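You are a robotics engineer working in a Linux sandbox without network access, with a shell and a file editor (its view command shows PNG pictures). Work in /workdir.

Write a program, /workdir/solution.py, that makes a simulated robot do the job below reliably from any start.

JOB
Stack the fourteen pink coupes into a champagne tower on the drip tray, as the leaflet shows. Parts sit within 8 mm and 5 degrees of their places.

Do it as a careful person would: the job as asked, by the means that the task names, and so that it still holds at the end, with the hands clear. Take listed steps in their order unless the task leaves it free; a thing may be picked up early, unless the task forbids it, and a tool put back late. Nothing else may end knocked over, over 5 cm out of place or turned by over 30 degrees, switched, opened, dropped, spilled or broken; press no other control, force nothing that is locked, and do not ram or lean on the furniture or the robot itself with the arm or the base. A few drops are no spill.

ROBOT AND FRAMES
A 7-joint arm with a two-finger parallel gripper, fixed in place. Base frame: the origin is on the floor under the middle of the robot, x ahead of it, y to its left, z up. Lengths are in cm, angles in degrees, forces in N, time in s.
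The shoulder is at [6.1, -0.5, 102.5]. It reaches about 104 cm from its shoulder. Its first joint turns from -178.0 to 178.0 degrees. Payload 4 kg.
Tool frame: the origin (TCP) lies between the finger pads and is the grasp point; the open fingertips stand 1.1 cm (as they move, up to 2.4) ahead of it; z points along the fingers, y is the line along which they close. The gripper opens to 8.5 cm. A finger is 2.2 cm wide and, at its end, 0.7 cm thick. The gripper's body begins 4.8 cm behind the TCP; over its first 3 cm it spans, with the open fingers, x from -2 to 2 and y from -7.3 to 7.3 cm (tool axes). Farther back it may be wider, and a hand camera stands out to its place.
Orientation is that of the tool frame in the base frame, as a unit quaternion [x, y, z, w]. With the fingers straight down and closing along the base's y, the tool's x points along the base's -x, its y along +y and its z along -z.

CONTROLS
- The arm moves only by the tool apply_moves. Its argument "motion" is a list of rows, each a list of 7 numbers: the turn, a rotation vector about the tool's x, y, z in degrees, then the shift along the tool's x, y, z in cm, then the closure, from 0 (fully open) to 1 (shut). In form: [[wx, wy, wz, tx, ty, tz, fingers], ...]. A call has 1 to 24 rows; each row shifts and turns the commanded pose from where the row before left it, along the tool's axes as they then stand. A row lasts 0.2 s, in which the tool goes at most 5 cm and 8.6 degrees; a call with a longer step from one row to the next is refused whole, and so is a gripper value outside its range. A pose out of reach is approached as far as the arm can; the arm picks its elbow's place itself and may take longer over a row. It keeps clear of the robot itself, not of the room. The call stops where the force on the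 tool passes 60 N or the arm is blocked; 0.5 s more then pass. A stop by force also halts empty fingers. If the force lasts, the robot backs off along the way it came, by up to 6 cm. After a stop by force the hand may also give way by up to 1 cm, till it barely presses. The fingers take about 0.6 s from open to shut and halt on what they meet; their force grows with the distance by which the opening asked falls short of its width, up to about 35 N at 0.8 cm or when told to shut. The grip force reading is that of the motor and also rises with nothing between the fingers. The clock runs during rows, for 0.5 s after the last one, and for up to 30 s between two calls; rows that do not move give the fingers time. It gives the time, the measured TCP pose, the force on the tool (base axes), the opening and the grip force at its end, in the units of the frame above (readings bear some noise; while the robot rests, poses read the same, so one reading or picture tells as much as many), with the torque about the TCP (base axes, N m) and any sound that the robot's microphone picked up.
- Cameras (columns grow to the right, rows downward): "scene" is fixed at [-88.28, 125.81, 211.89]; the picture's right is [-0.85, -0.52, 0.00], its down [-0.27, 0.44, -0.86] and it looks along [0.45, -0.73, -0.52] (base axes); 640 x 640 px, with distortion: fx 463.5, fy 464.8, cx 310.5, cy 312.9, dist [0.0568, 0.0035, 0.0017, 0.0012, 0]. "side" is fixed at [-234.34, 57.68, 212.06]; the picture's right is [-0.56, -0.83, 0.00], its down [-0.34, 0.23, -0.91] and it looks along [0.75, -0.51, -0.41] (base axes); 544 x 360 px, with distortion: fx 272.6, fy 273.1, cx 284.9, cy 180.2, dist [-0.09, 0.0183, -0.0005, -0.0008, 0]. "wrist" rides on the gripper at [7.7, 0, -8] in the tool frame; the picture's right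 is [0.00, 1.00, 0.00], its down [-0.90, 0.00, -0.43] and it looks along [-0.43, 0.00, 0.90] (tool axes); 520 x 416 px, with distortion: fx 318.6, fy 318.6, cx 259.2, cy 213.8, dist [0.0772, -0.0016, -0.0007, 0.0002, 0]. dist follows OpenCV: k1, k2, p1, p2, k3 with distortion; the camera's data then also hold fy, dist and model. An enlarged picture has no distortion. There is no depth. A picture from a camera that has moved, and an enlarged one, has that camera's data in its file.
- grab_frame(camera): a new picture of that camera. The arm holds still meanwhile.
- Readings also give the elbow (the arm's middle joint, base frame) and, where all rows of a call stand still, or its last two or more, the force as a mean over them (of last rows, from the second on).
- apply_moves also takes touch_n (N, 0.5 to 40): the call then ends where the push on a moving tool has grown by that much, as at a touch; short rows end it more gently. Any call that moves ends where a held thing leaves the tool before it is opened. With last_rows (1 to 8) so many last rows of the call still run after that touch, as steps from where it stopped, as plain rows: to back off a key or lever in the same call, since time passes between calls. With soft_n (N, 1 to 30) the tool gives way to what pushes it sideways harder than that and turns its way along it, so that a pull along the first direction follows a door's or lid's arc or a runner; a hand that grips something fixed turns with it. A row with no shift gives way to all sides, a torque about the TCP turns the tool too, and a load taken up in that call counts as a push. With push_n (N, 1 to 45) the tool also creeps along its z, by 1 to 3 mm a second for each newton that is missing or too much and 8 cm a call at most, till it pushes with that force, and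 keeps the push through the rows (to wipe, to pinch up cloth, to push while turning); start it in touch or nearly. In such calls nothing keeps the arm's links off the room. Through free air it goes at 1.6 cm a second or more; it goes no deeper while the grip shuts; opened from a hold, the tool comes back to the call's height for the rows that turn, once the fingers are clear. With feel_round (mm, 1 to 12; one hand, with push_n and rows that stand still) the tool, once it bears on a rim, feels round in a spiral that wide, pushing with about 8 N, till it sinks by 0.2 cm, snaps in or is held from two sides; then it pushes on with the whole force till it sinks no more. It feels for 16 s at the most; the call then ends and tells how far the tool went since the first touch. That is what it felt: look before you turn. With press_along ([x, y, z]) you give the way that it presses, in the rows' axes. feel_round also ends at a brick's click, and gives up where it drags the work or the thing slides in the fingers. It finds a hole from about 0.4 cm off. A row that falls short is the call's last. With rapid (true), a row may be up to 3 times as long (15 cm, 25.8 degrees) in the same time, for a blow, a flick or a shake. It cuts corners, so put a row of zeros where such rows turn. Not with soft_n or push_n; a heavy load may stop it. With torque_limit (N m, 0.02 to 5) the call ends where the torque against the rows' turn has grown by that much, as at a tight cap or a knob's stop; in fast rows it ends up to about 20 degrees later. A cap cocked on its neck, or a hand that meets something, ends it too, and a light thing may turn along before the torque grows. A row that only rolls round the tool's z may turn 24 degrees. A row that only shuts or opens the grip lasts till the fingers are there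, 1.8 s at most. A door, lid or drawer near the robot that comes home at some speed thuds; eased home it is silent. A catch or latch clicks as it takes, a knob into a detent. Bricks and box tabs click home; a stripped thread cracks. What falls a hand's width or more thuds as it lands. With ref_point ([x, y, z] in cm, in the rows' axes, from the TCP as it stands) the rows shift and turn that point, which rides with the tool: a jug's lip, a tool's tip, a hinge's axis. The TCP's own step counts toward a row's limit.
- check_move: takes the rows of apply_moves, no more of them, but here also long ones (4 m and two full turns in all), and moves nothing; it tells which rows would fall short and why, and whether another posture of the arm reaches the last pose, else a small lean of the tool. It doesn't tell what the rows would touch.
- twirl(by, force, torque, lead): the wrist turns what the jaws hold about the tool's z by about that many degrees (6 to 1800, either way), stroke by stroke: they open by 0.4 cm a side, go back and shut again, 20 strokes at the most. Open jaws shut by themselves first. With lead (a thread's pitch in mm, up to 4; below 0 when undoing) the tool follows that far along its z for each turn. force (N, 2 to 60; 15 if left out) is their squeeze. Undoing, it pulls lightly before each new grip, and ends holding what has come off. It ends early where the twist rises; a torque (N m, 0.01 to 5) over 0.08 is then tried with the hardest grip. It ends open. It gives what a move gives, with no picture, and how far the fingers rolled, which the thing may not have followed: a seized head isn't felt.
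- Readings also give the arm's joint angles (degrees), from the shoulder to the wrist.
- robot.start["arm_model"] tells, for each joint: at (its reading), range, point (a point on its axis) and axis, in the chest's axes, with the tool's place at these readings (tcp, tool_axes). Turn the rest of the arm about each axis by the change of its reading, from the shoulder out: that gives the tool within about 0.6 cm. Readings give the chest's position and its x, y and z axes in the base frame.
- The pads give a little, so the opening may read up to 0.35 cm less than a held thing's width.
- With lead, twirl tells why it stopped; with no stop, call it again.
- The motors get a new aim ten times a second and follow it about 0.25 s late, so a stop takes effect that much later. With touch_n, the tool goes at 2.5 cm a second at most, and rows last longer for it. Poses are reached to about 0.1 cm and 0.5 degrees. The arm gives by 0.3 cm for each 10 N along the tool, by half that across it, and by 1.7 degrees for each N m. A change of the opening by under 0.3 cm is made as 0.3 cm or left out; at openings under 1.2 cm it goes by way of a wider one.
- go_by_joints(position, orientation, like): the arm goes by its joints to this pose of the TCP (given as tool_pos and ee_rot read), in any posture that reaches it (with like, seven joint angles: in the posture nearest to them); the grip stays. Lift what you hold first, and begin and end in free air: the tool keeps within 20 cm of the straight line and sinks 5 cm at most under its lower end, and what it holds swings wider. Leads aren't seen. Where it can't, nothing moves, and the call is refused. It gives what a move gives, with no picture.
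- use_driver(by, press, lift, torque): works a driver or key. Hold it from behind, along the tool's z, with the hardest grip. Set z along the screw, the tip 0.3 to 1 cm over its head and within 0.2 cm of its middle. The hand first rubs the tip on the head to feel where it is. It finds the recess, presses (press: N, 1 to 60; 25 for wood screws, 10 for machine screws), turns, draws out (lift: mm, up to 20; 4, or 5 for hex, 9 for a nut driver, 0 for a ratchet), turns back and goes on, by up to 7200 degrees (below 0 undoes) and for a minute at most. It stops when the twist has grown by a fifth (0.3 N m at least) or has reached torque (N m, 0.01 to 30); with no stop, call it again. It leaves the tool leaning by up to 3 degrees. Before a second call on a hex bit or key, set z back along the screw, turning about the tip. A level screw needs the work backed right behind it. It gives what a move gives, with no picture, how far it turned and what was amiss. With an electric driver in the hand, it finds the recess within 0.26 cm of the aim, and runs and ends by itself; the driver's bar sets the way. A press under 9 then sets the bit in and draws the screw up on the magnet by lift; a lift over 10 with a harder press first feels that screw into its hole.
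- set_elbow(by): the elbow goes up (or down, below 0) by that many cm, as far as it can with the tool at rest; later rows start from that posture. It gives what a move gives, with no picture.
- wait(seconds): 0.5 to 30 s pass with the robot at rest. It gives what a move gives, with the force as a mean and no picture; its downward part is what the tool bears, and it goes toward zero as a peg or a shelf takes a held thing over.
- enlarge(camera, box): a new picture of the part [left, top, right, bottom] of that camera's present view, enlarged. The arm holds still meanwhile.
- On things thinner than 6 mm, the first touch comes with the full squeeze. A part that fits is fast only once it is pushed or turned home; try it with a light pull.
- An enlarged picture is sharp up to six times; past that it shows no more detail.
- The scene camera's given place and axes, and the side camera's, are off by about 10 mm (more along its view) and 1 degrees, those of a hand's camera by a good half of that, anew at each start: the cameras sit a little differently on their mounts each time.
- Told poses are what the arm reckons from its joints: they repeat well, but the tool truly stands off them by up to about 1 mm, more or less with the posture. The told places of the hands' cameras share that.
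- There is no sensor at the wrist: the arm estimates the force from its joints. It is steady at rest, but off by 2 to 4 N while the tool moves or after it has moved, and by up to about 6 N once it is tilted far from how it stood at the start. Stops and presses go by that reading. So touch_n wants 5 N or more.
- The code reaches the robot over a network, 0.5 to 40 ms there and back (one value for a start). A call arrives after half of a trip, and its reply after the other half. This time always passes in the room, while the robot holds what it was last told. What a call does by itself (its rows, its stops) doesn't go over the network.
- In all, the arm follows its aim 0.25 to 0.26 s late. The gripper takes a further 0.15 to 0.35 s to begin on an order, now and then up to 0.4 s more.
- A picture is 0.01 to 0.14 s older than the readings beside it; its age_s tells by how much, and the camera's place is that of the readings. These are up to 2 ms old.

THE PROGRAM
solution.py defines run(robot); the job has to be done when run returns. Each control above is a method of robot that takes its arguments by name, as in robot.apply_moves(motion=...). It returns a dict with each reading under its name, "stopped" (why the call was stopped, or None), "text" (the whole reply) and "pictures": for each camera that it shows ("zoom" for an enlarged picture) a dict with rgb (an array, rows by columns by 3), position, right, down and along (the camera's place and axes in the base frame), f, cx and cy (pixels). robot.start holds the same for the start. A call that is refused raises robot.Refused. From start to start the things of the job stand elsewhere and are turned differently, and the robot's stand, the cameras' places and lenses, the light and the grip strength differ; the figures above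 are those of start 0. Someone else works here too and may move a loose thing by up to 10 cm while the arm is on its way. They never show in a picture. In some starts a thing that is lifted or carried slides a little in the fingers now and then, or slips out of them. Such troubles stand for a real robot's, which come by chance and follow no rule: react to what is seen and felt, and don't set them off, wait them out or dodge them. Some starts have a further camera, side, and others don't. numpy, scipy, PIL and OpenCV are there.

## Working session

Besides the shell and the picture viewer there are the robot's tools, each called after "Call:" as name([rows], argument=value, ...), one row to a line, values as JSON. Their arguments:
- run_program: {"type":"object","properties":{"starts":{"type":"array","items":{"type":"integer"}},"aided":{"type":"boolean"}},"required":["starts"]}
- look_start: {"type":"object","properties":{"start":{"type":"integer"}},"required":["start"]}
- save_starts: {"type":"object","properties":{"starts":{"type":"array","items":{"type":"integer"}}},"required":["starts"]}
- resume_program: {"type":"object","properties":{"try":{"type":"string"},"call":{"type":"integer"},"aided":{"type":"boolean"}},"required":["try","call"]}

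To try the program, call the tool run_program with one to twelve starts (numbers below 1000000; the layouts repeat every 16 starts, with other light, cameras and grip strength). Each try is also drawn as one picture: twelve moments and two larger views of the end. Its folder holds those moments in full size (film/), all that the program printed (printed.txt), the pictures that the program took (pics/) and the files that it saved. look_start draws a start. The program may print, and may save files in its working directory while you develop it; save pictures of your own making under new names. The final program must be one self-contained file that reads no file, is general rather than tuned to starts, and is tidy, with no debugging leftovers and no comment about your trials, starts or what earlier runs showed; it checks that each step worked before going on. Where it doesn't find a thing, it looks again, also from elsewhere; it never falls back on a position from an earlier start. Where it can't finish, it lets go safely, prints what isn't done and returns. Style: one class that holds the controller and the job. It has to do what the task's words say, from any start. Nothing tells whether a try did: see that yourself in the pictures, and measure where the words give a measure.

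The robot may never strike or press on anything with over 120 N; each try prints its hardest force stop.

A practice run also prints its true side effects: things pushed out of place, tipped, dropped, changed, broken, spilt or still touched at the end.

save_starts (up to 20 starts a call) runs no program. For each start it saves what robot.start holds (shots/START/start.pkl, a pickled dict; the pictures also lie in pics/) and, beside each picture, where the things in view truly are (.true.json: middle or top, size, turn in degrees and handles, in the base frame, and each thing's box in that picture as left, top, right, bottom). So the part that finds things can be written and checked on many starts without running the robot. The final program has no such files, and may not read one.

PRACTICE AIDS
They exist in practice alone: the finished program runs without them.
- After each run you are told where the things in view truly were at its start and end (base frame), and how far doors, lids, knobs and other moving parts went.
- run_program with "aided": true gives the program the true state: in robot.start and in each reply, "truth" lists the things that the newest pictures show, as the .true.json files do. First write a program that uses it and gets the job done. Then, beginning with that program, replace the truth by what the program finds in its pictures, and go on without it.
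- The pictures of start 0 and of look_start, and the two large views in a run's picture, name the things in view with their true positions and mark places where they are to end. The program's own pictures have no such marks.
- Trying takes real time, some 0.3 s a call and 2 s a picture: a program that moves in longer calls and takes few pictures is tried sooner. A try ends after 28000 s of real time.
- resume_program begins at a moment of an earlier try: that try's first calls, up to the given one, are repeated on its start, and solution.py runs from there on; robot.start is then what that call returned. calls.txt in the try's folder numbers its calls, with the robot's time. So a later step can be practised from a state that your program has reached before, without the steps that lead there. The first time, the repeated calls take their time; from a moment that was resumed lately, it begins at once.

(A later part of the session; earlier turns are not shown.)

View /workdir/slides2.png

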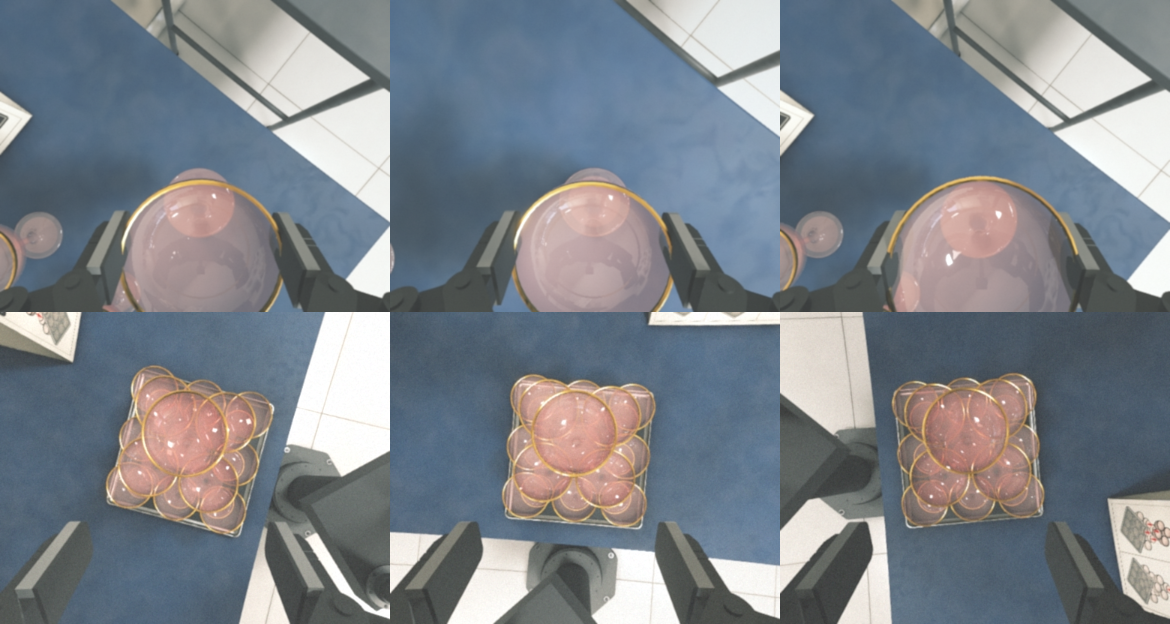

